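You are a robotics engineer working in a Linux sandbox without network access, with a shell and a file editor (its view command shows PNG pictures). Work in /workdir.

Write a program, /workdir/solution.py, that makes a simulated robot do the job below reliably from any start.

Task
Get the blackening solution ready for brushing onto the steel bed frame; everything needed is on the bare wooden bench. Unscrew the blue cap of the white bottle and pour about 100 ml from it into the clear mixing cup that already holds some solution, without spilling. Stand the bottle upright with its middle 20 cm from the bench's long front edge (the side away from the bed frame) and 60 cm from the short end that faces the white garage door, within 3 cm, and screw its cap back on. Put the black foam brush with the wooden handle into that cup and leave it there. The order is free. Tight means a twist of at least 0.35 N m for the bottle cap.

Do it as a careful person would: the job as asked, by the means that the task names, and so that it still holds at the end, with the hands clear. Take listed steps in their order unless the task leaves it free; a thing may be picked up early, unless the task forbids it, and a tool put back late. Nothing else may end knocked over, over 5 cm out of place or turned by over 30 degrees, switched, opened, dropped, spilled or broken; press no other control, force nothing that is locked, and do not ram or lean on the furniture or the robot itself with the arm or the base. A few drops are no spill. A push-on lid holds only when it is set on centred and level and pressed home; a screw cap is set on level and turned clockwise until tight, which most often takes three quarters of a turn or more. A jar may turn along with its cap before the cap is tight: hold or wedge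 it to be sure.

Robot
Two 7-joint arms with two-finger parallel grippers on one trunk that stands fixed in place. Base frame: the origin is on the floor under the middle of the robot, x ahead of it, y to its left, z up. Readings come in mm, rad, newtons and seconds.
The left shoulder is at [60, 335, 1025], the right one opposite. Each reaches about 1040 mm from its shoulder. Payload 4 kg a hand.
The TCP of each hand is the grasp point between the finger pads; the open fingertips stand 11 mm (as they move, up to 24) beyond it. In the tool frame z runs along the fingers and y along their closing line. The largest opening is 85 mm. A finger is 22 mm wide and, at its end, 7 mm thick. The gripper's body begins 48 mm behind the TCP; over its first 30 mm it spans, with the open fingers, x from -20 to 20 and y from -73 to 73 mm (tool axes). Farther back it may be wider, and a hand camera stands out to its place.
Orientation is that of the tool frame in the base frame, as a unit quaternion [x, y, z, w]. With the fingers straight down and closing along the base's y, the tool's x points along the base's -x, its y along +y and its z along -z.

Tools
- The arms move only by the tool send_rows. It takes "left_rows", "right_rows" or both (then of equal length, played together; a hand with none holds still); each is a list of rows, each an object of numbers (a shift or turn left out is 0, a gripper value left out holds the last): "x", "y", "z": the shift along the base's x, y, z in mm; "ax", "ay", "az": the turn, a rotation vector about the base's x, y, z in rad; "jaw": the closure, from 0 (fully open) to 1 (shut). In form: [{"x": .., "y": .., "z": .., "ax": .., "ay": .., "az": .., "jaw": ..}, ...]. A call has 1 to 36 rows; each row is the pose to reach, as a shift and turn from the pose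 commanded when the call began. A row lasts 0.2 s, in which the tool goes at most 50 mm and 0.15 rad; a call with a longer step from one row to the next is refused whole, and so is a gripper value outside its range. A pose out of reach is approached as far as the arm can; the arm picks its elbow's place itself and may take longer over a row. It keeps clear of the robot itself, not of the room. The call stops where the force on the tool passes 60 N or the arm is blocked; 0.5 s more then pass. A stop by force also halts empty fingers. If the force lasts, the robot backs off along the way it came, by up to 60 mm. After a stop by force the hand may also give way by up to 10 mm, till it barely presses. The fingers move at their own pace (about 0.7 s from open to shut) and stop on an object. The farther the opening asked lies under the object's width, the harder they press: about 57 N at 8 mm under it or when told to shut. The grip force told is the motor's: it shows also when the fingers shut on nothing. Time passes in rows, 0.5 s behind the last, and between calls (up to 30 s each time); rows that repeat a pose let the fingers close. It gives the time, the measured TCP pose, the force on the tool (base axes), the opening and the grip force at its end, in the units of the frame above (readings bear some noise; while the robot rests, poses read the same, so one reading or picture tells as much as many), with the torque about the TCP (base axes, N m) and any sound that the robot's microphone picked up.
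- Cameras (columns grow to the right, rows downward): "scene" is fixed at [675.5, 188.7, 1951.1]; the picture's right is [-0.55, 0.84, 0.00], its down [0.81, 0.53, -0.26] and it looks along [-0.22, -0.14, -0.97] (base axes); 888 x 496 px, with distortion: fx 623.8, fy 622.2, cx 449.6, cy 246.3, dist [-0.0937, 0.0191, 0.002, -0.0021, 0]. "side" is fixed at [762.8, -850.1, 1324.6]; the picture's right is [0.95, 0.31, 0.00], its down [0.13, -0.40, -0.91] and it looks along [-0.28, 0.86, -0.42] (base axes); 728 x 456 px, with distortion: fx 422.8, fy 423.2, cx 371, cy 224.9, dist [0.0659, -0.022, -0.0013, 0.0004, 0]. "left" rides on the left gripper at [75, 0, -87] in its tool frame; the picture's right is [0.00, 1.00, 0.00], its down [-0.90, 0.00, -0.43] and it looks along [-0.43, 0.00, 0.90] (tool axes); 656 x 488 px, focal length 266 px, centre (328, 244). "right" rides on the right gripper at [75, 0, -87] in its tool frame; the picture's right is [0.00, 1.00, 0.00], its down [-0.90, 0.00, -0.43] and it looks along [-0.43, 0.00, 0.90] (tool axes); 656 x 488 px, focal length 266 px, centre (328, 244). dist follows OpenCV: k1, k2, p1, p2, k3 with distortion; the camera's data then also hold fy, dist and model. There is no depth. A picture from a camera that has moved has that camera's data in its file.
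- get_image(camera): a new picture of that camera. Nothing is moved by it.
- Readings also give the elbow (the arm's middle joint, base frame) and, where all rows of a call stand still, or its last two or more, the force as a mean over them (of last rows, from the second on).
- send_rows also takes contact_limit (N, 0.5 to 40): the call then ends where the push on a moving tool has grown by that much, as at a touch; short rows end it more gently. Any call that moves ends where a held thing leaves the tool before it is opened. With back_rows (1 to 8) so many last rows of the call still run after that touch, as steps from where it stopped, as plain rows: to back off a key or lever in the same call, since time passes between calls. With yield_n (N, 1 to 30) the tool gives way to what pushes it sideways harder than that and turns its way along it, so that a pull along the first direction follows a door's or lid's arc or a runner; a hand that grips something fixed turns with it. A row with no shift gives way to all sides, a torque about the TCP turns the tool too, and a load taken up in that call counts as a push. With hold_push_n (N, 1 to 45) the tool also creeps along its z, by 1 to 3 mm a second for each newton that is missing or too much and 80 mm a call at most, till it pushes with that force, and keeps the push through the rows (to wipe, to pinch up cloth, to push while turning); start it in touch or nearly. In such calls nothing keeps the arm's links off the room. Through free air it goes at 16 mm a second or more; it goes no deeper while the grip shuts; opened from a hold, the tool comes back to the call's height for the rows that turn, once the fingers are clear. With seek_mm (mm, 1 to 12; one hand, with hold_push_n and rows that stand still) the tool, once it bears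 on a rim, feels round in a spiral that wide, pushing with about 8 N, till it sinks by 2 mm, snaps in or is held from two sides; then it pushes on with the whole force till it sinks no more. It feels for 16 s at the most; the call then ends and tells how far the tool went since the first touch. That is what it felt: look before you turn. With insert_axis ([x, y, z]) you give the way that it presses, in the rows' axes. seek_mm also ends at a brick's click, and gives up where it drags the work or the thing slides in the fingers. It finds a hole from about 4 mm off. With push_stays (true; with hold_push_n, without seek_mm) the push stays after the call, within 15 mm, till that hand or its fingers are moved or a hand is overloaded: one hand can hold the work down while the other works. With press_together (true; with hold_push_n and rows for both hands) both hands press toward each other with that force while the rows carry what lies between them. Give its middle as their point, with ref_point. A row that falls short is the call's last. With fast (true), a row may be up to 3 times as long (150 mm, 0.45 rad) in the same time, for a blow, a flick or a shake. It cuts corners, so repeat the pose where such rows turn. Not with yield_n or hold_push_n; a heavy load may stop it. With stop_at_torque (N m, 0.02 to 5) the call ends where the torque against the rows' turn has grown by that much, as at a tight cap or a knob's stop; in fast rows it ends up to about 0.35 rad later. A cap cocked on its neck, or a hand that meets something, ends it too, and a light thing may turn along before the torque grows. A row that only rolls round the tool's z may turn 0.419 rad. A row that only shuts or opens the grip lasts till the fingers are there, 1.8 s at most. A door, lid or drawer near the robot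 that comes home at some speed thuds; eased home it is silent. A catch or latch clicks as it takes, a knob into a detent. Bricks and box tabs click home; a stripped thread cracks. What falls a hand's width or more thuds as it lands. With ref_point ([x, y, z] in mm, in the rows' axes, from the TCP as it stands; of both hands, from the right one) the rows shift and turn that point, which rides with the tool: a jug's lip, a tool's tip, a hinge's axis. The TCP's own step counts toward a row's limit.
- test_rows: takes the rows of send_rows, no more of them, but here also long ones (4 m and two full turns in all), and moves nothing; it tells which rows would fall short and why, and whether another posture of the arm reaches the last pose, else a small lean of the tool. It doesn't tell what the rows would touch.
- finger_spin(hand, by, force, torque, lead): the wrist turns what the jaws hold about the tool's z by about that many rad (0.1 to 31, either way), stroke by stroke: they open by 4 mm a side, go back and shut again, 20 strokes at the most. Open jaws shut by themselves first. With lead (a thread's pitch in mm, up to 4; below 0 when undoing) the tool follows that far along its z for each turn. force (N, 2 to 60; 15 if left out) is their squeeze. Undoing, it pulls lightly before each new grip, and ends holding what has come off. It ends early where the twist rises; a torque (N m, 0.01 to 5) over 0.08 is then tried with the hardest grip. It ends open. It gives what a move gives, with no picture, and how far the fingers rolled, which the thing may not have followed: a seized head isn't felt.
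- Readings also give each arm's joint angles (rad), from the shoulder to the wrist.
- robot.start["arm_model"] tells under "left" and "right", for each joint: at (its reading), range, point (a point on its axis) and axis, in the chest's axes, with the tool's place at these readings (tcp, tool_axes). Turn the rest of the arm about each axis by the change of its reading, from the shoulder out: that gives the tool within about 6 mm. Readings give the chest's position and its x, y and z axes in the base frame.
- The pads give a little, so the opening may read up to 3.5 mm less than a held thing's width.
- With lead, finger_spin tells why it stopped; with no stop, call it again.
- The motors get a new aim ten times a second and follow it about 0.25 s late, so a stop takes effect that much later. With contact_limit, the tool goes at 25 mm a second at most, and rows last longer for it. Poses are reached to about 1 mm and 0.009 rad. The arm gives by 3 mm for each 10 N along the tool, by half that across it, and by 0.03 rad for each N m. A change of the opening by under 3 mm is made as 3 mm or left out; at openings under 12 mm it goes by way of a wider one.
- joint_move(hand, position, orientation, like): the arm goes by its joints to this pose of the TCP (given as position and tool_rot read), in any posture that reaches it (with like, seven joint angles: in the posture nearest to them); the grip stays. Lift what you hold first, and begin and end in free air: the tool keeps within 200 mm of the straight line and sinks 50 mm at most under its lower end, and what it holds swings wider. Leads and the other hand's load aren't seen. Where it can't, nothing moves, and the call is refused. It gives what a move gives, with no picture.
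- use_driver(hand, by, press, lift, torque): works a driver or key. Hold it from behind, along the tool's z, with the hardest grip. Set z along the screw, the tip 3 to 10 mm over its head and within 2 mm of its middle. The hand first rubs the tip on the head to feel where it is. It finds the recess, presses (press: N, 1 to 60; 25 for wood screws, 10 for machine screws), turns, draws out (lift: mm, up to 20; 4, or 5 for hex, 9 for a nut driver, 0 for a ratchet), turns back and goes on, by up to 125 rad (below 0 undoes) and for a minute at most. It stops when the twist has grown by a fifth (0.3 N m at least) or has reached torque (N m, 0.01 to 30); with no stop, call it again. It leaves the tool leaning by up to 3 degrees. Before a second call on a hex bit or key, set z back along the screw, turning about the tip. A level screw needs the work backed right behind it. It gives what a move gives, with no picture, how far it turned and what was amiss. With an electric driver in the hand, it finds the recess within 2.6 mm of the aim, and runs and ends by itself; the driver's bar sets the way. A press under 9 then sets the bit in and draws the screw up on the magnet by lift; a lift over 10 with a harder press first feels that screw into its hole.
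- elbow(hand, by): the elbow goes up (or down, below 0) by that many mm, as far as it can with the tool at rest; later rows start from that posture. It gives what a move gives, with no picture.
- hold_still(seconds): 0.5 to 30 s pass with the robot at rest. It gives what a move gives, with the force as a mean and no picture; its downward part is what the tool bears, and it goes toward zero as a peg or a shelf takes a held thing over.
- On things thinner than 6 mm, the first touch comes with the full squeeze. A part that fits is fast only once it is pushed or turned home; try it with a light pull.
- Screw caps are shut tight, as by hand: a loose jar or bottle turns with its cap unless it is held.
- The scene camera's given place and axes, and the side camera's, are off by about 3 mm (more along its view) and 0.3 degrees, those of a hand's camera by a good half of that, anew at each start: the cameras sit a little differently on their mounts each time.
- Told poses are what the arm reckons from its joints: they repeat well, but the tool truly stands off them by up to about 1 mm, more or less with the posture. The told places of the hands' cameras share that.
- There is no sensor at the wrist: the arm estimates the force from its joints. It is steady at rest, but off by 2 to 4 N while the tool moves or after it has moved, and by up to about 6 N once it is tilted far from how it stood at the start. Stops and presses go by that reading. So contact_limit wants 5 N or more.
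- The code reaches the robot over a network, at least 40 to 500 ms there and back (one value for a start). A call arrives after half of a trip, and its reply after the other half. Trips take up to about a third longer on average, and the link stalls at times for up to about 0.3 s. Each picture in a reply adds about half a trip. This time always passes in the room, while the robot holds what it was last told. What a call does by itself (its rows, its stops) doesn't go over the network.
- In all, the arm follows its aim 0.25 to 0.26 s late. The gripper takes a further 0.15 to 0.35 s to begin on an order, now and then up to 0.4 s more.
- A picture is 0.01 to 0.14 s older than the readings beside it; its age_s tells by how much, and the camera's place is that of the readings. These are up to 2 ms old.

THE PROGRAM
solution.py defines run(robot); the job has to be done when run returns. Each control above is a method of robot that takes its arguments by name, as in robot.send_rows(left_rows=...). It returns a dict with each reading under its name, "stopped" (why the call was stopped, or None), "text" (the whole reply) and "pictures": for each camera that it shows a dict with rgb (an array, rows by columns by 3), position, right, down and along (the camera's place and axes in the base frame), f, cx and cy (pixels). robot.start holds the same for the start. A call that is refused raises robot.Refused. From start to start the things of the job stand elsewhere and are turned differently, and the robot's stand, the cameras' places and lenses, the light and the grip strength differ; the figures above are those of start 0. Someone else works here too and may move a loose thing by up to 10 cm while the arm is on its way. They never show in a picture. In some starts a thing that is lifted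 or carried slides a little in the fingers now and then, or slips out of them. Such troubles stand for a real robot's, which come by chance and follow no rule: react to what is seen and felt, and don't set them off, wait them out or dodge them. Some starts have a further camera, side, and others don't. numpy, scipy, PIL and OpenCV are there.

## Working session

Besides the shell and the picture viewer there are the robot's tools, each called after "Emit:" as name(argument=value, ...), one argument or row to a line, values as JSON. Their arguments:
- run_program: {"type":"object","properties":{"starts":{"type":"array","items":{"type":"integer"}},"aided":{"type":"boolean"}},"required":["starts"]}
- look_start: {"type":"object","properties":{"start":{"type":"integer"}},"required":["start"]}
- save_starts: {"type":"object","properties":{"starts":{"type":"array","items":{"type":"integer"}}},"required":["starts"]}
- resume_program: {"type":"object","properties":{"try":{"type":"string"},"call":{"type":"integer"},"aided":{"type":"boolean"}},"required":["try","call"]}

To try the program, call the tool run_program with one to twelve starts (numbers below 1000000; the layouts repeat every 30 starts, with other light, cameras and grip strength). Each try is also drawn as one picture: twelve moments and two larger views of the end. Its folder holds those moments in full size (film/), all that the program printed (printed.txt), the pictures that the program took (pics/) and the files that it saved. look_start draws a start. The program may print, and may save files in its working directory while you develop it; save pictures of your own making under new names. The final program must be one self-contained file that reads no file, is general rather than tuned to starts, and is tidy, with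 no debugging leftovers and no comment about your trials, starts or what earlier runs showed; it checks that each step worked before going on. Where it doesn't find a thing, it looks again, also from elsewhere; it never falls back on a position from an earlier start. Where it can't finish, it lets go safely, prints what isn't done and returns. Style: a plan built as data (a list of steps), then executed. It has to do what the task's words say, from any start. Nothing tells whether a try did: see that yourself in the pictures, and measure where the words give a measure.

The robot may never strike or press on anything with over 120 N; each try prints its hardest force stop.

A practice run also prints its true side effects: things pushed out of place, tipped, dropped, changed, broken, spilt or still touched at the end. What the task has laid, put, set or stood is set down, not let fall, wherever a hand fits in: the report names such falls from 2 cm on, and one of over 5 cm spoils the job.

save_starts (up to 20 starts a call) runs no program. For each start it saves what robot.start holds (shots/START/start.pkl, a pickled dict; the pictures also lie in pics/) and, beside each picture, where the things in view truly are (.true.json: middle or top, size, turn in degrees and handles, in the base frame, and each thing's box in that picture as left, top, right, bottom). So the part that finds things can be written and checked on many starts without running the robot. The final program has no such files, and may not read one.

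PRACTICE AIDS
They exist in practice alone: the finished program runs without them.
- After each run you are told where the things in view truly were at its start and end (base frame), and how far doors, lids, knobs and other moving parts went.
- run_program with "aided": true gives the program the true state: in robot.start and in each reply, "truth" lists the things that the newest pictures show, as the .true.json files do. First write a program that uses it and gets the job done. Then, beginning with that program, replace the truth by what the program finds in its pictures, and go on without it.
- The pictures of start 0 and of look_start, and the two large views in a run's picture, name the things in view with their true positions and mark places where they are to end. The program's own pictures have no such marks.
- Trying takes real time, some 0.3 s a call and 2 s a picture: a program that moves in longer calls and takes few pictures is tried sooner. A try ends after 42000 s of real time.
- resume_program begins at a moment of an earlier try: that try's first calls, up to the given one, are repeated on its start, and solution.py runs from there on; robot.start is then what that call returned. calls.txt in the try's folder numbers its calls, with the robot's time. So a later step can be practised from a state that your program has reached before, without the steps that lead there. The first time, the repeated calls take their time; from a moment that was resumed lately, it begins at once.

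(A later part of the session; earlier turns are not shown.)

View /workdir/pics/z.png

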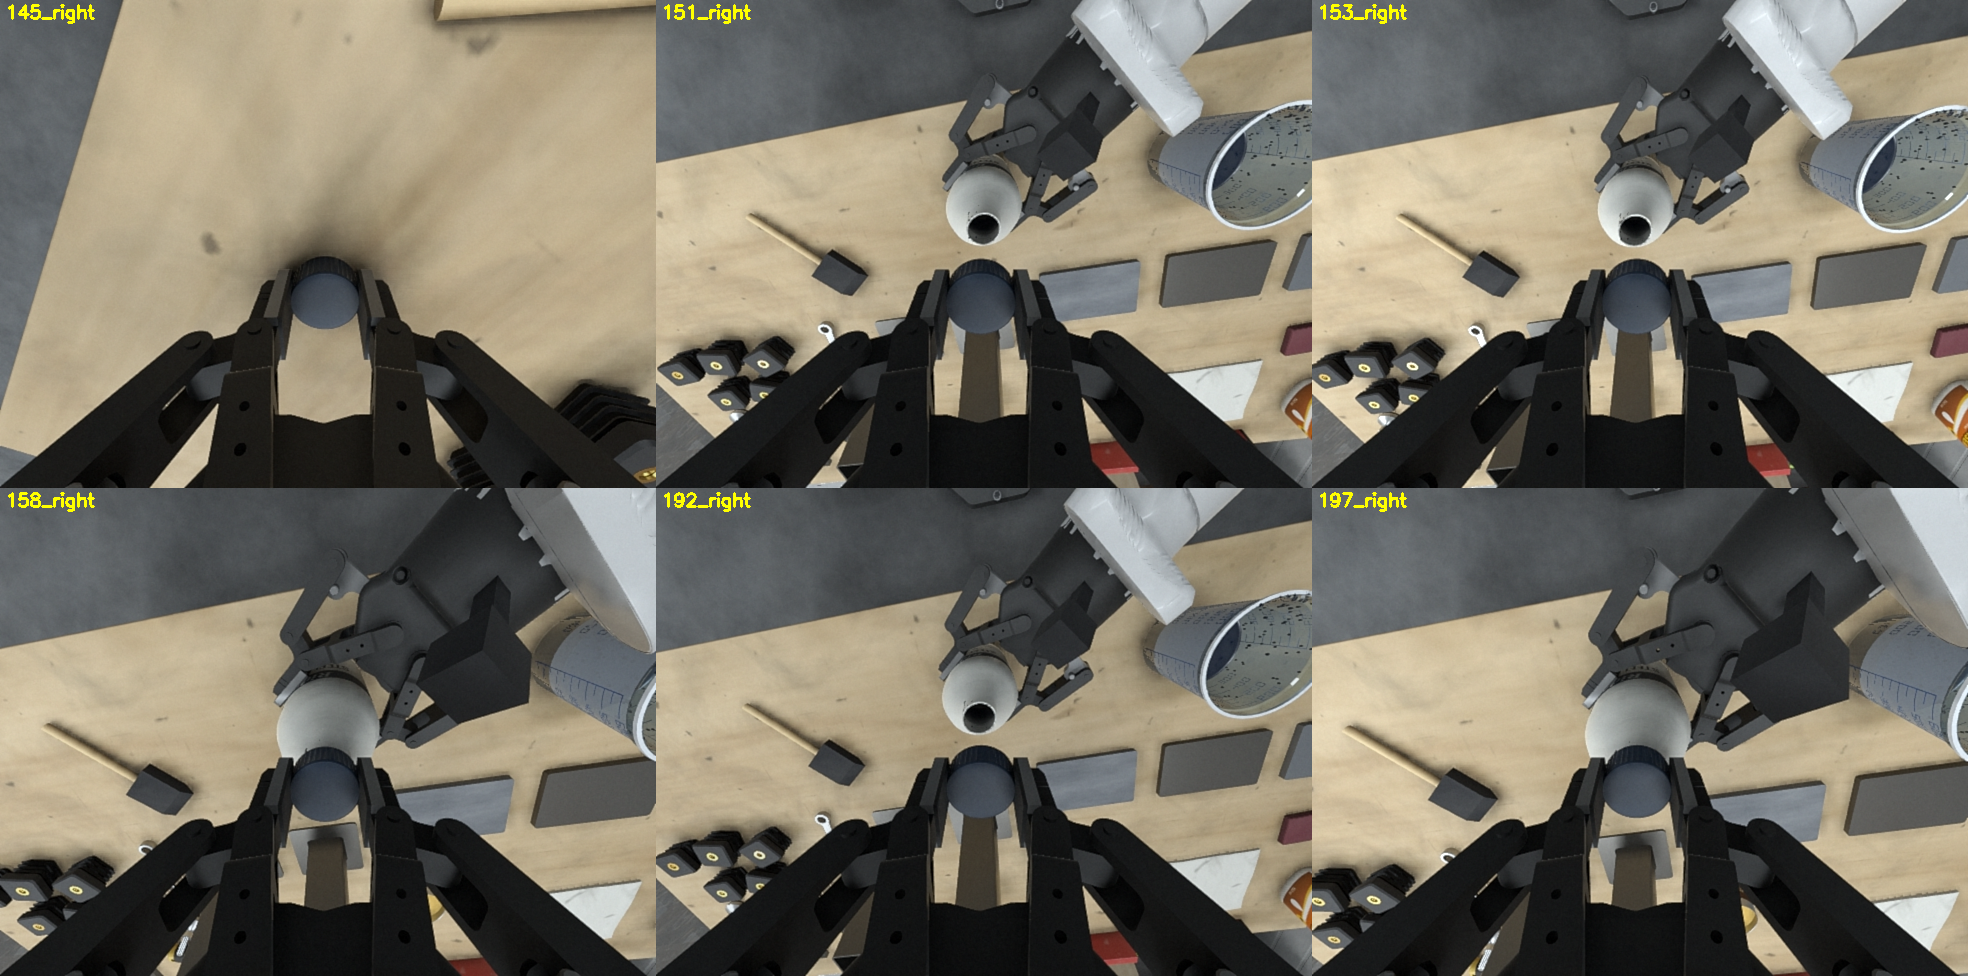

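```bash
cd /workdir && wc -l src/*.py solution.py && cat src/build.sh && cat dev/ed.py && cat src/g_job.py
```

```text
   134 src/a_head.py
   139 src/b_arm.py
   180 src/c_view.py
   341 src/d_find.py
   227 src/e_hand.py
   448 src/f_plan.py
   812 src/g_job.py
  2237 solution.py
  4518 total
#!/bin/bash
# build.sh [final] [extra files] -> solution.py
cd /workdir
if [ "$1" = final ]; then cat src/*.py | grep -v '#dbg' > solution.py
else cat src/*.py "$@" > solution.py; fi
python3 -m py_compile solution.py && wc -l solution.py
def sub(path, old, new, count=1):
    path='/workdir/src/'+path; s=open(path).read(); assert s.count(old)>=1, (path, old[:60]); open(path,'w').write(s.replace(old,new,count))
def cut(path, a, b, new):
    path='/workdir/src/'+path; s=open(path).read(); i=s.index(a); j=s.index(b,i) if b else len(s); open(path,'w').write(s[:i]+new+s[j:])


# ---------------------------------------------------------------- the job

BOTTLE_SQUEEZE, CAP_SQUEEZE = 2 * BOTTLE_RADIUS - 12.5, 2 * CAP_RADIUS - 9
# What a thing must score to count as seen: anywhere, near where it was, and from close by.
LEAST_SCORES = {"bottle": (0.52, 0.52, 0.36), "cup": (0.58, 0.42, 0.42),
                "brush": (0.66, 0.64, 0.5), "cap": (0.62, 0.62, 0.62)}
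RUNNING_EXCESS = 13.0    # by so many millilitres the level looks too high while the stream runs
ATTEMPTS = 8

Hold = namedtuple("Hold", "hand grip")


class Job:
    """The state of the work, and its steps. A step that has failed can be begun again."""

    def __init__(self, robot):
        self.link = Link(robot)
        self.left, self.right = self.hands = Hand(self.link, "left"), Hand(self.link, "right")
        self.left.other, self.right.other = self.right, self.left
        self.room = None
        self.scene_error = np.zeros(3)    # what has to be added to places that the scene camera shows
        self.grip = None                  # how the left hand holds the bottle
        self.bottle_sight = None          # where its camera saw the bottle when it was taken
        self.capped = True                # the cap is on the neck
        self.cap_seat = None              # how high the left camera saw the cap when it was tight
        self.cap_aim = None               # where the right camera sees a top that is straight under it, in tool axes
        self.cap_sight = None             # where it saw the cap when that was taken
        self.cup_held = None              # the millilitres in the cup before pouring
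        self.poured = 0.0
        self.spurned = []                 # places from which the level in the cup was not to be seen
        self.brush_hold = None            # the hand with the brush, and its grip
        self.missed = []                  # hands and grips that have not got hold of the brush

    # ------------------------------------------------------------ looking

    def overview(self, camera="scene"):
        picture = dict(self.link.picture(camera))
        if camera == "scene":
            picture["position"] = picture["position"] + self.scene_error
        circle = heading(rad(np.arange(0, 360, 45.0))) @ np.array([picture["right"], picture["down"], picture["along"]])
        return View(picture, [ball[:3] + 0.85 * ball[3] * circle for hand in self.hands for ball in hand.balls])

    def spot(self, name, view, near=None, radius=0):
        """Where the view shows the thing, or None."""
        close = near is not None and norm(view.origin - on_bench(near)) < 480
        if name == "brush":
            pose, value = find_brush(view, self.room, near, radius)
        else:
            score = {"cup": rim_score if close else cup_score, "cap": loose_cap_score,
                     "bottle": bottle_score if self.capped else open_bottle_score}[name]
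            cup = None if name == "cup" else self.room.cup
            pose, value = find_round(lambda v, xy: score(v, xy) * (cup is None or norm(xy - cup) > RIM_RADIUS),
                                     view, self.room, near, radius)
        note("t %.0f" % self.link.readings["clock"], name, "close" if close else "far", pose, "%.2f" % value)  #dbg
        return pose if value >= LEAST_SCORES[name][int(near is not None) + int(close)] else None

    def park(self):
        """Takes the hands out of the way, the steeper one first, but for the one that holds the bottle."""
        for hand in sorted(self.hands, key=lambda hand: hand.R[2, 2]):
            if hand is self.right or self.grip is None:
                hand.park()

    def views(self):
        """Ever more looks at the bench: from above, from the free hands, and from the side."""
        yield self.overview()
        self.park()
        yield self.overview()
        for hand in self.hands:
            for y in () if len(hand.load) else (1.0, 0.1):
                p, R = hand.arm.shoulder * (1, y, 1) + (450, 0, 110), tool_axes(0.0, rad(66))
                if np.isfinite(hand.plan_travel(p, R)[0]):
                    hand.travel(p, R)
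                    yield hand.view()
                    hand.park()
        if "side" in self.link.robot.start["pictures"]:
            yield self.overview("side")

    def search(self, name):
        """Notes where the thing is, looking near where it was and then anywhere. Tells whether it is found."""
        known = getattr(self.room, name)
        for view in self.views():
            pose = None if known is None else self.spot(name, view, known, 125)
            if pose is None:
                pose = self.spot(name, view)
            if pose is not None:
                self.note_place(name, pose)
                return True
        return False

    def locate(self, name):
        if not self.search(name):
            raise Trouble(f"the {name} is nowhere to be seen")
        return getattr(self.room, name)

    def note_place(self, name, pose):
        """Takes over a place seen from afar if the thing has been moved; a closer look may have told the old one."""
        known = getattr(self.room, name)
        if known is None or norm(pose[:2] - known[:2]) > 13 or np.abs(wrap(pose[2:] - known[2:])).sum() > 0.08:
            if known is not None: note("MOVED", name, known, pose)  #dbg
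            setattr(self.room, name, pose)

    def update(self):
        """Notes where the things on the bench are now, as far as the scene camera shows them. Gives its view."""
        view = self.overview()
        self.room.set_clutter(carve([view], self.room, self.room.heights))
        for name in LEAST_SCORES:
            known = getattr(self.room, name)
            pose = None if known is None else self.spot(name, view, known, 125)
            if pose is not None:
                self.note_place(name, pose)
        return view

    def look_around(self):
        """Cuts the clutter down to what further looks leave of it."""
        for view in self.views():
            self.room.set_clutter(carve([view], self.room, self.room.heights))

    def survey(self):
        views = [self.overview(), self.left.view(), self.right.view()]
        bench = find_bench(views)
        if bench is None:
            self.set_room(Room(Bench((400.0, 700.0), 0.0)))
            views = list(self.views())[1:]
            bench = find_bench(views)
            if bench is None:
                raise Trouble("the bench's edges are not to be seen")
        note("bench", bench.corner, bench.yaw)  #dbg
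        self.set_room(Room(bench))
        for name in ("cup", "bottle", "brush"):
            setattr(self.room, name, self.spot(name, views[0]))
        self.room.set_clutter(find_clutter(views, self.room))
        for name in ("cup", "bottle", "brush"):
            if getattr(self.room, name) is None and self.search(name):
                self.room.set_clutter(find_clutter(views, self.room))

    def set_room(self, room):
        self.room = self.left.room = self.right.room = room

    # ------------------------------------------------------------ the bottle

    def take_bottle(self):
        """Takes the bottle from the side, looking again all the way in."""
        if self.grip is not None:
            return self.see_bottle()
        left, room = self.left, self.room
        self.right.park()
        if left.width < FULL_OPENING - 3:
            left.grip(FULL_OPENING)
        for _ in range(ATTEMPTS):
            yaws, costs = side_costs(left, self.locate("bottle"))
            yaw = yaws[cheapest(costs + np.abs(yaws - rad(-35)) / 8, "take the bottle")]
            left.travel(*side_approach(room.bottle, yaw, STAND_OFF))
            if self.close_in(yaw):
                return self.squeeze_bottle()
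        raise Trouble("the bottle was never where the hand went")

    def close_in(self, yaw):
        """Brings the open fingers round the bottle. Tells whether it has stayed where it was."""
        left, room = self.left, self.room
        for back, leeway in ((60.0, 25.0), (0.0, 12.0)):
            xy = self.spot("bottle", left.view(), room.bottle, 20)
            if xy is None or norm(xy - room.bottle) > leeway:
                if not back:
                    left.go(*side_approach(room.bottle, yaw, STAND_OFF))
                return False
            room.bottle = xy
            yaws, costs = side_costs(left, xy)
            if np.isinf(costs[np.argmin(np.abs(yaws - yaw))]):
                return False
            left.go(*side_approach(xy, yaw, back), step=16)
        return True

    def squeeze_bottle(self):
        """Closes the fingers on the middle of the bottle that stands between them."""
        left = self.left
        slide, self.capped = self.sight_bottle()
        if abs(slide[0]) > 4:
            left.go(left.p + slide[0] * SIDE_GRIP.thing(left.p, left.R)[1][:, 0], step=10)
        left.grip(BOTTLE_SQUEEZE)
        self.grip, left.load, self.room.bottle = SIDE_GRIP, SIDE_GRIP.load(BOTTLE_BALLS), None
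        self.check_bottle()
        self.bottle_sight, self.capped = self.sight_bottle()

    def holds_bottle(self):
        return abs(self.left.width - 2 * BOTTLE_RADIUS) < 8 and self.left.read("grasp_force") > 15

    def check_bottle(self):
        if not self.holds_bottle():
            raise Trouble("the bottle is not in the hand")

    def sight_bottle(self):
        """How the left camera sees the bottle, from where it belongs between the fingers, and whether its cap is on."""
        view, (origin, frame) = self.left.view(), SIDE_GRIP.thing(self.left.p, self.left.R)

        def pose(slide):
            foot, axes = slid(slide)
            return origin + foot @ frame.T, axes[..., 2] @ frame.T

        slide, value = find_within(lambda s: held_score(view, *pose(s)),
                                   (-28, -3, -30, -0.3), (24, 3, 10, 0.25), (2, 1, 1.5, 0.06))
        note("held", slide, "%.2f" % value, wears_cap(view, *pose(slide)), self.left.width)  #dbg
        if value < 0.45:
            raise Trouble("the bottle is not to be seen between the fingers")
        return slide, wears_cap(view, *pose(slide))

    def see_bottle(self):
        """Notes whether the standing bottle's cap is on, or how the lifted bottle sits between the fingers now."""
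        self.check_bottle()
        slide, capped = self.sight_bottle()
        if self.bottle_place()[2] < 3:
            self.capped = capped
        else:
            slide = (slide - self.bottle_sight * (0, 0, 1, 0)) * (1, 0, 1, abs(slide[3]) > 0.045)
            self.grip = SIDE_GRIP.after(*slid(slide))
            self.left.load = self.grip.load(BOTTLE_BALLS)

    def bottle_slide(self):
        """How far the pads have moved on the bottle."""
        return norm(self.grip.tool_p - SIDE_GRIP.tool_p)

    def bottle_place(self):
        """The held bottle's x, y, height over the bench and heading."""
        foot, axes = self.grip.thing(self.left.p, self.left.R)
        return np.r_[foot - BENCH_TOP * UP, np.arctan2(axes[1, 0], axes[0, 0])]

    def carry(self, p, R):
        """Lifts the bottle and takes it along the way."""
        self.left.go(p[0], R[0], step=15)
        self.check_bottle()
        self.left.go(p[1:], R[1:], step=22, swing=0.08)
        self.see_bottle()

    def set_down(self, place):
        """Lowers the bottle till it stands, and lets it settle between the open fingers."""
        p, R = self.grip.tool(on_bench(place), turn(UP, place[3]))
        self.left.go(p + 15 * UP, R, step=15)
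        self.left.touch(p - 1.0 * UP, force=9)
        self.check_bottle()
        note("set down", self.bottle_place())  #dbg
        self.room.bottle = self.bottle_place()[:2]
        self.left.grip(FULL_OPENING)
        self.grip, self.left.load = None, NO_BALLS

    def stand_for_work(self):
        """Has the bottle stand, freshly held, where the right hand reaches its top."""
        self.take_bottle()
        self.update()
        place = self.bottle_place()
        cost = work_costs(self.left, self.right, place[None])[0]
        note("work cost here %.2f" % cost, place)  #dbg
        if place[2] < 3 and self.grip is SIDE_GRIP and cost < 0.9:
            return
        self.right.park()
        place, way = plan_work_spot(self.left, self.right, self.grip, place)
        note("work spot", place)  #dbg
        self.carry(*way)
        self.set_down(place)
        self.left.go(*side_approach(self.room.bottle, place[3], 0.0))
        self.squeeze_bottle()

    def leave_bottle(self, spots, costs):
        """Stands the held bottle on the best of the spots, backs away and looks whether it stands there."""
        start = self.bottle_place()
        spot = spots[cheapest(costs, "find room for the bottle")]
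        yaws, costs = side_costs(self.left, spot)
        ends = np.c_[np.tile(spot, (len(yaws), 1)), 0 * yaws, yaws]
        costs += np.abs(yaws - start[3]) / 8
        place, way = best_carry(self.left, self.grip, start, ends, costs, "bring the bottle there")
        self.carry(*way)
        self.set_down(place)
        self.left.go(*side_approach(self.room.bottle, place[3], STAND_OFF), step=20)
        xy = self.spot("bottle", self.left.view(), spot, 30)
        if xy is None or norm(xy - spot) > 20:
            raise Trouble("the bottle does not stand where it should")
        self.left.park()

    def place_bottle(self):
        self.take_bottle()
        self.right.park()
        self.update()
        offsets = np.vstack([r * heading(rad(np.arange(0, 360, 45.0)))[:, :2] for r in (0, 8, 16)])
        spots = self.room.bench.point(GOAL_FROM_FRONT, GOAL_FROM_END) + offsets
        self.leave_bottle(spots, strain(standing_gap(self.room, spots), 2, 10) + norm(offsets) / 16)

    def stand_bottle_aside(self):
        if self.grip is not None:
            spots = self.room.bench.point(*grid(np.arange(80, 230, 20.0), np.arange(150, 800, 30.0)))
            self.leave_bottle(spots, strain(standing_gap(self.room, spots), 10, 130) + norm(spots - self.left.p[:2]) / 1500)

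    # ------------------------------------------------------------ the cap

    def look_down(self, view, score, xy):
        """The place of a round top under the right hand."""
        found, value = find_round(score, view, self.room, xy, 20)
< truncated lines 317-490 >
...see_bottle()
        if self.bottle_slide() > 16:
            raise Trouble("the bottle has slid too far between the fingers")
        view = self.watch()
        cup = self.spot("cup", view, room.cup, 115)
        if cup is None:
            self.spurned.append(view.origin)
            right.park()
            self.locate("cup")
            raise Trouble("the cup was not under the camera")
        shift, room.cup = cup - room.cup, cup
        if norm(shift) > 20:
            raise Trouble("the cup has been moved")
        if from_above is not None and norm(cup - from_above) < 16:
            self.scene_error[:2] += cup - from_above
        if find_level(view, cup)[1] < 0.2:
            self.spurned.append(view.origin)
            raise Trouble("the level in the cup is not to be seen")
        return yaw, side

    def pour(self):
        """Tilts in steps till it runs, then by what is missing; the last word has the level at rest."""
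        yaw, side = self.stand_by_cup()
        left, cup = self.left, self.room.cup

        def tilt():
            return np.arccos(min(self.grip.thing(left.p, left.R)[1][2, 2], 1.0))

        def tilt_to(angle, swing):
            angles = np.linspace(tilt(), min(angle, MOST_TILT), 12)
            left.go(*pour_poses(self.grip, cup, yaw, side, angles), step=20, swing=swing)
            self.check_bottle()

        def volume():
            view = self.watch()
            note("t %.1f tilt %.1f holds %.0f level %.2f clear %.2f cup %.2f" % (self.link.readings["clock"], np.degrees(tilt()), retained(tilt()), *find_level(view, cup), rim_score(view, cup)), "ml %.0f" % (cup_volume(find_level(view, cup)[0]) - (self.cup_held or 0)))  #dbg
            if rim_score(view, cup) < 0.3:
                raise Trouble("the cup is no longer under the bottle")
            return cup_volume(find_level(view, cup)[0])

        def missing(wait=0.0):
            if wait:
                self.link.call("hold_still", seconds=wait)
                self.see_bottle()
            self.poured = volume() - self.cup_held
            return POUR_ML - self.poured

        def can_tilt_on():
            return tilt() < MOST_TILT - 0.05

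        try:
            tilt_to(DRY_TILT, 0.08)
            self.see_bottle()
            if self.poured < 8:
                self.cup_held = volume()
            wanted = missing()
            if wanted < 8:
                return
            while can_tilt_on():
                tilt_to(tilt_for(retained(tilt()) - min(28, max(wanted, 15))), 0.05)
                if missing() < wanted - 8:
                    break
            for _ in range(3):
                wanted = missing(1.5)
                if wanted < 16 or not can_tilt_on():
                    break
                tilt_to(tilt_for(retained(tilt()) - wanted - RUNNING_EXCESS), 0.006)
            for _ in range(3):
                steepest, empty = tilt(), not can_tilt_on()
                tilt_to(steepest - 0.3, 0.1)
                wanted = missing(2.5)
                if wanted < 9 or empty:
                    break
                tilt_to(steepest - 0.05, 0.05)
                tilt_to(tilt_for(retained(steepest) - 0.7 * wanted), 0.008)
                self.link.call("hold_still", seconds=2.0)
        finally:
            if self.holds_bottle():
                tilt_to(0.0, 0.1)
        if self.poured < POUR_ML - 15:
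            raise Trouble("too little has run into the cup")
        volume()  #dbg

    # ------------------------------------------------------------ the brush

    def holds_brush(self, hand):
        return abs(hand.width - 2 * HANDLE_RADIUS) < 4

    def check_brush(self):
        if not self.holds_brush(self.brush_hold.hand):
            raise Trouble("the brush is not in the hand")

    def hold_brush(self, hand, grip):
        hand.load, self.brush_hold, self.room.brush = grip.load(BRUSH_BALLS), Hold(hand, grip), None

    def release_brush(self):
        self.check_brush()
        hand = self.brush_hold.hand
        hand.grip(BRUSH_OPENING)
        hand.load, self.brush_hold = NO_BALLS, None

    def pinch_brush(self, hand, grip):
        """Closes the fingertips on the handle of the lying brush. Gives the pose in which that lay."""
        p, R = grip.tool(*level(self.room.brush))
        hand.grip(best_opening(hand, grip, self.room.brush)[1])
        hand.travel(way_in(p, R)[0], R)
        view, offsets = hand.view(), np.arange(-20, 21, 2.0)
        pose, value = find_near(lambda b: near_brush_score(view, b), self.room.brush, offsets, offsets, offsets[::2] / 130)
        note("brush near", pose, "%.2f" % value)  #dbg
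        if value < 0.34:
            raise Trouble("the brush is not under the hand")
        self.room.brush, (p, R) = pose, grip.tool(*level(pose))
        hand.go(way_in(p, R)[1:3], R, step=15)
        if hand.touch(p, force=8, step=2.5):
            hand.go(hand.p + 1.5 * UP)
        view, offsets = hand.view(), np.arange(-8, 9, 2.0)
        value = find_near(lambda b: np.maximum(near_brush_score(view, b), handle_score(view, b)),
                          pose, offsets, offsets, (-0.03, 0, 0.03))[1]
        note("between the fingers %.2f" % value, hand.p - p)  #dbg
        if value < 0.2:
            hand.go(way_in(p, R)[0], step=20)
            raise Trouble("the brush is not between the fingers")
        hand.grip(0)
        note("brush width", hand.width, hand.p)  #dbg
        if not self.holds_brush(hand):
            raise Trouble("the fingers have missed the handle")
        self.hold_brush(hand, grip)
        return pose

    def see_brush(self, grip):
        """Notes how the brush sits between the fingers now, after being taken with that grip."""
        self.check_brush()
        hand = self.brush_hold.hand
        view, (origin, frame) = hand.view(), grip.thing(hand.p, hand.R)

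        def fit(slide):
            middle, axes = swung(slide)
            return held_brush_score(view, origin + middle @ frame.T, frame @ axes)

        slide, value = find_within(fit, (-28, -4, -0.4), (24, 4, 0.7), (3, 1, 0.03))
        note("brush in hand", slide, "%.2f" % value)  #dbg
        if value < 0.3:
            raise Trouble("the brush is not to be seen in the hand")
        self.hold_brush(hand, grip.after(*swung(slide)))
        return self.brush_hold.grip

    def lay_brush(self):
        """Lays the brush on the bench if a hand has it."""
        if self.brush_hold is not None:
            hand, grip = self.brush_hold
            if grip.thing(hand.p, hand.R)[0][2] > BENCH_TOP + BRUSH_CARRY + 35:
                hand.go(*plan_sinking(hand, grip), step=30)
            balls = place_balls(hand_balls(2 * HANDLE_RADIUS), hand.p, hand.R)
            low = hand.p - (np.min(balls[:, 2] - balls[:, 3]) - BENCH_TOP) * UP
            hand.go(low + 12 * UP, step=15)
            hand.touch(low, force=8, step=4)
            self.release_brush()
            middle, axes = grip.thing(hand.p, hand.R)
            note("brush laid", middle)  #dbg
            self.room.brush = np.append(middle[:2], brush_yaw(axes))
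            hand.go(way_in(hand.p, hand.R)[0], step=20)

    def check_cup(self):
        """Makes sure that the scene camera shows the cup nowhere else, and no bare wood in its place."""
        cup, view = self.room.cup, self.update()
        bare = view.share(view.wood, rings([(RIM_HEIGHT - 10, RIM_RADIUS - 8)], on_bench(cup)))
        note("bare at cup %.2f" % bare)  #dbg
        if self.room.cup is not cup or bare > 0.5:
            raise Trouble("the cup has been moved")

    def bring_brush(self):
        """Brings the brush, close over the bench, to the side of the cup. Gives the last move."""
        room = self.room
        for _ in range(4):
            self.lay_brush()
            self.park()
            self.update()
            try:
                move = plan_pick(self.hands, self.locate("brush"), self.missed)
            except NoWay:
                if room.bottle is not None and norm(room.bottle - room.brush[:2]) < BRUSH_LENGTH:
                    self.take_bottle()
                    self.stand_bottle_aside()
                raise
            self.missed.append(move[:2])
            pose = self.pinch_brush(move.hand, move.grip)
            self.missed.pop()
            self.check_cup()
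            cost, way = plan_brush_way(pose, move)
            if not np.isfinite(cost):
                raise Trouble("the way for the brush is not free")
            move.hand.go(way[0][0], way[1][0], step=15)
            move.hand.go(way[0][1:], way[1][1:], step=30)
            if move.dip is not None:
                return move
        raise Trouble("the brush has not got to the cup")

    def aim_brush(self, move):
        """The brush's grip as it is now, and the yaw and lean nearest to the planned ones that will do with it."""
        grip = self.see_brush(move.grip)
        spin, lean = grid(rad([0, -15, 15]), LEANS)
        costs = dip_costs(move.hand, grip, move.dip[0] + spin, lean) + np.abs(spin) + np.abs(lean - move.dip[1])
        best = np.argmin(costs)
        if not np.isfinite(costs[best]):
            raise Trouble("this grip won't get the brush into the cup")
        return grip, (move.dip[0] + spin[best], lean[best])

    def raise_brush(self, move):
        """Tilts the level brush up beside the cup, till it hangs over that."""
        self.check_cup()
        self.aim_brush(move)
        p, R = move.grip.tool(*rising(move.end, *dipping(self.room.cup, *move.dip, HIGH_CARRY)))
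        if self.room.clearance(place_balls(move.hand.load, p[1:], R[1:])).min() < 3:
            raise Trouble("the brush has swung too far between the fingers")
        move.hand.go(p, R, step=30)

    def lower_brush(self, move):
        """Lowers the hanging brush into the cup and lets go."""
        hand = move.hand
        grip, dip = self.aim_brush(move)
        self.check_cup()
        (over, inside), R = grip.tool(*dipping(self.room.cup, *dip, np.array([HIGH_CARRY, 0])))
        note("re-centre", over - hand.p, turn_vector(R @ hand.R.T))  #dbg
        hand.go(over, R, step=15)
        try:
            hand.touch(inside, force=7, step=5)
            note("lowered", hand.p - inside, hand.width)  #dbg
            self.check_brush()
            self.check_cup()
            if hand.p[2] > inside[2] + 35:
                raise Trouble("the brush has met something on its way into the cup")
        except Trouble:
            hand.follow([over], R, step=20)
            raise
        hand.view()  #dbg
        self.release_brush()
        self.room.dipped = True
        hand.go(backing_away(hand.p, hand.R), step=15)
        hand.view()  #dbg

    def brush_in_cup(self):
        """Whether the scene camera shows no brush on the bench, and a hand's camera shows it in the cup."""
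        room = self.room
        room.dipped = True
        self.park()
        if self.spot("brush", self.update()) is None:
            for hand in self.hands:
                p, R = watch_costs(hand, room.cup)[:2]
                if len(p) and np.isfinite(hand.plan_travel(p[0], R[0])[0]):
                    hand.travel(p[0], R[0])
                    view = hand.view()
                    hand.park()
                    cup = self.spot("cup", view, room.cup, 30)
                    if cup is not None and foam_in_cup(view, cup):
                        return True
        room.dipped = False
        return False

    def dip_brush(self):
        self.lay_brush()
        self.locate("cup")
        if not self.brush_in_cup():
            move = self.bring_brush()
            self.raise_brush(move)
            self.lower_brush(move)
            if not self.brush_in_cup():
                raise Trouble("the brush is not in the cup")

    # ------------------------------------------------------------ at the end, and after a trouble

    def look_over(self):
        """Makes sure that the bottle has stayed in its place."""
        goal = self.room.bench.point(GOAL_FROM_FRONT, GOAL_FROM_END)
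        if self.grip is not None or norm(self.locate("bottle") - goal) > 22:
            self.place_bottle()

    def recover(self):
        """Notes what the hands have lost, and frees them."""
        left, right = self.hands
        left.view(); right.view(); self.overview()  #dbg
        if self.grip is not None and not self.holds_bottle():
            self.grip, left.load = None, NO_BALLS
            left.grip(FULL_OPENING)
            left.follow([left.p - 90 * left.R[:, 2] * (1, 1, 0.3)], left.R, step=20)
        if right.load is CAP_BALLS and not self.holds_cap():
            right.load = NO_BALLS
        if self.brush_hold is not None and not self.holds_brush(self.brush_hold.hand):
            self.brush_hold.hand.load, self.brush_hold = NO_BALLS, None
        for hand in self.hands:
            if not len(hand.load) and hand.width < CAP_OPENING - 5:
                hand.grip(CAP_OPENING)

    def let_go(self):
        """Sets down whatever the hands hold, and takes them out of the way."""
        for part in (self.lay_cap, self.lay_brush, self.right.park, self.stand_bottle_aside, self.left.park):
            try:
                part()
            except Trouble as trouble:
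                print(f"Letting go: {trouble}.")
                self.recover()


Step = namedtuple("Step", "what do needs", defaults=(None,))
PLAN = [
    Step("find the bench and the things on it", Job.survey),
    Step("unscrew the cap", Job.uncap, needs=Job.survey),
    Step("pour 100 ml into the cup", Job.pour, needs=Job.uncap),
    Step("screw the cap back on", Job.recap, needs=Job.uncap),
    Step("stand the bottle in its place", Job.place_bottle, needs=Job.survey),
    Step("put the brush into the cup", Job.dip_brush, needs=Job.survey),
    Step("see that the bottle has stayed in its place", Job.look_over, needs=Job.place_bottle),
]


def attempt(job, step):
    """Does the step, beginning it again after a trouble. Tells whether it is done; if not, the hands have let go."""
    troubles = [None]
    for _ in range(ATTEMPTS):
        try:
            note("t %.0f" % job.link.readings["clock"], "=====", step.what)  #dbg
            if troubles[-1] is NoWay and troubles.count(NoWay) == 1:
                job.look_around()
            step.do(job)
            return True
        except Trouble as trouble:
            print(f"Trying to {step.what}: {trouble}.")
            note("TROUBLE", trouble)  #dbg
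            troubles.append(type(trouble))
            job.recover()
    job.let_go()
    return False


def run(robot):
    job, done = Job(robot), [None]
    for step in PLAN:
        if step.needs in done and attempt(job, step):
            done.append(step.do)
    print(f"Poured about {job.poured:.0f} ml.")
    for step in PLAN:
        if step.do not in done:
            print(f"Not done: {step.what}.")
    note("t %.0f" % job.link.readings["clock"], "END poured %.0f" % job.poured)  #dbg
```

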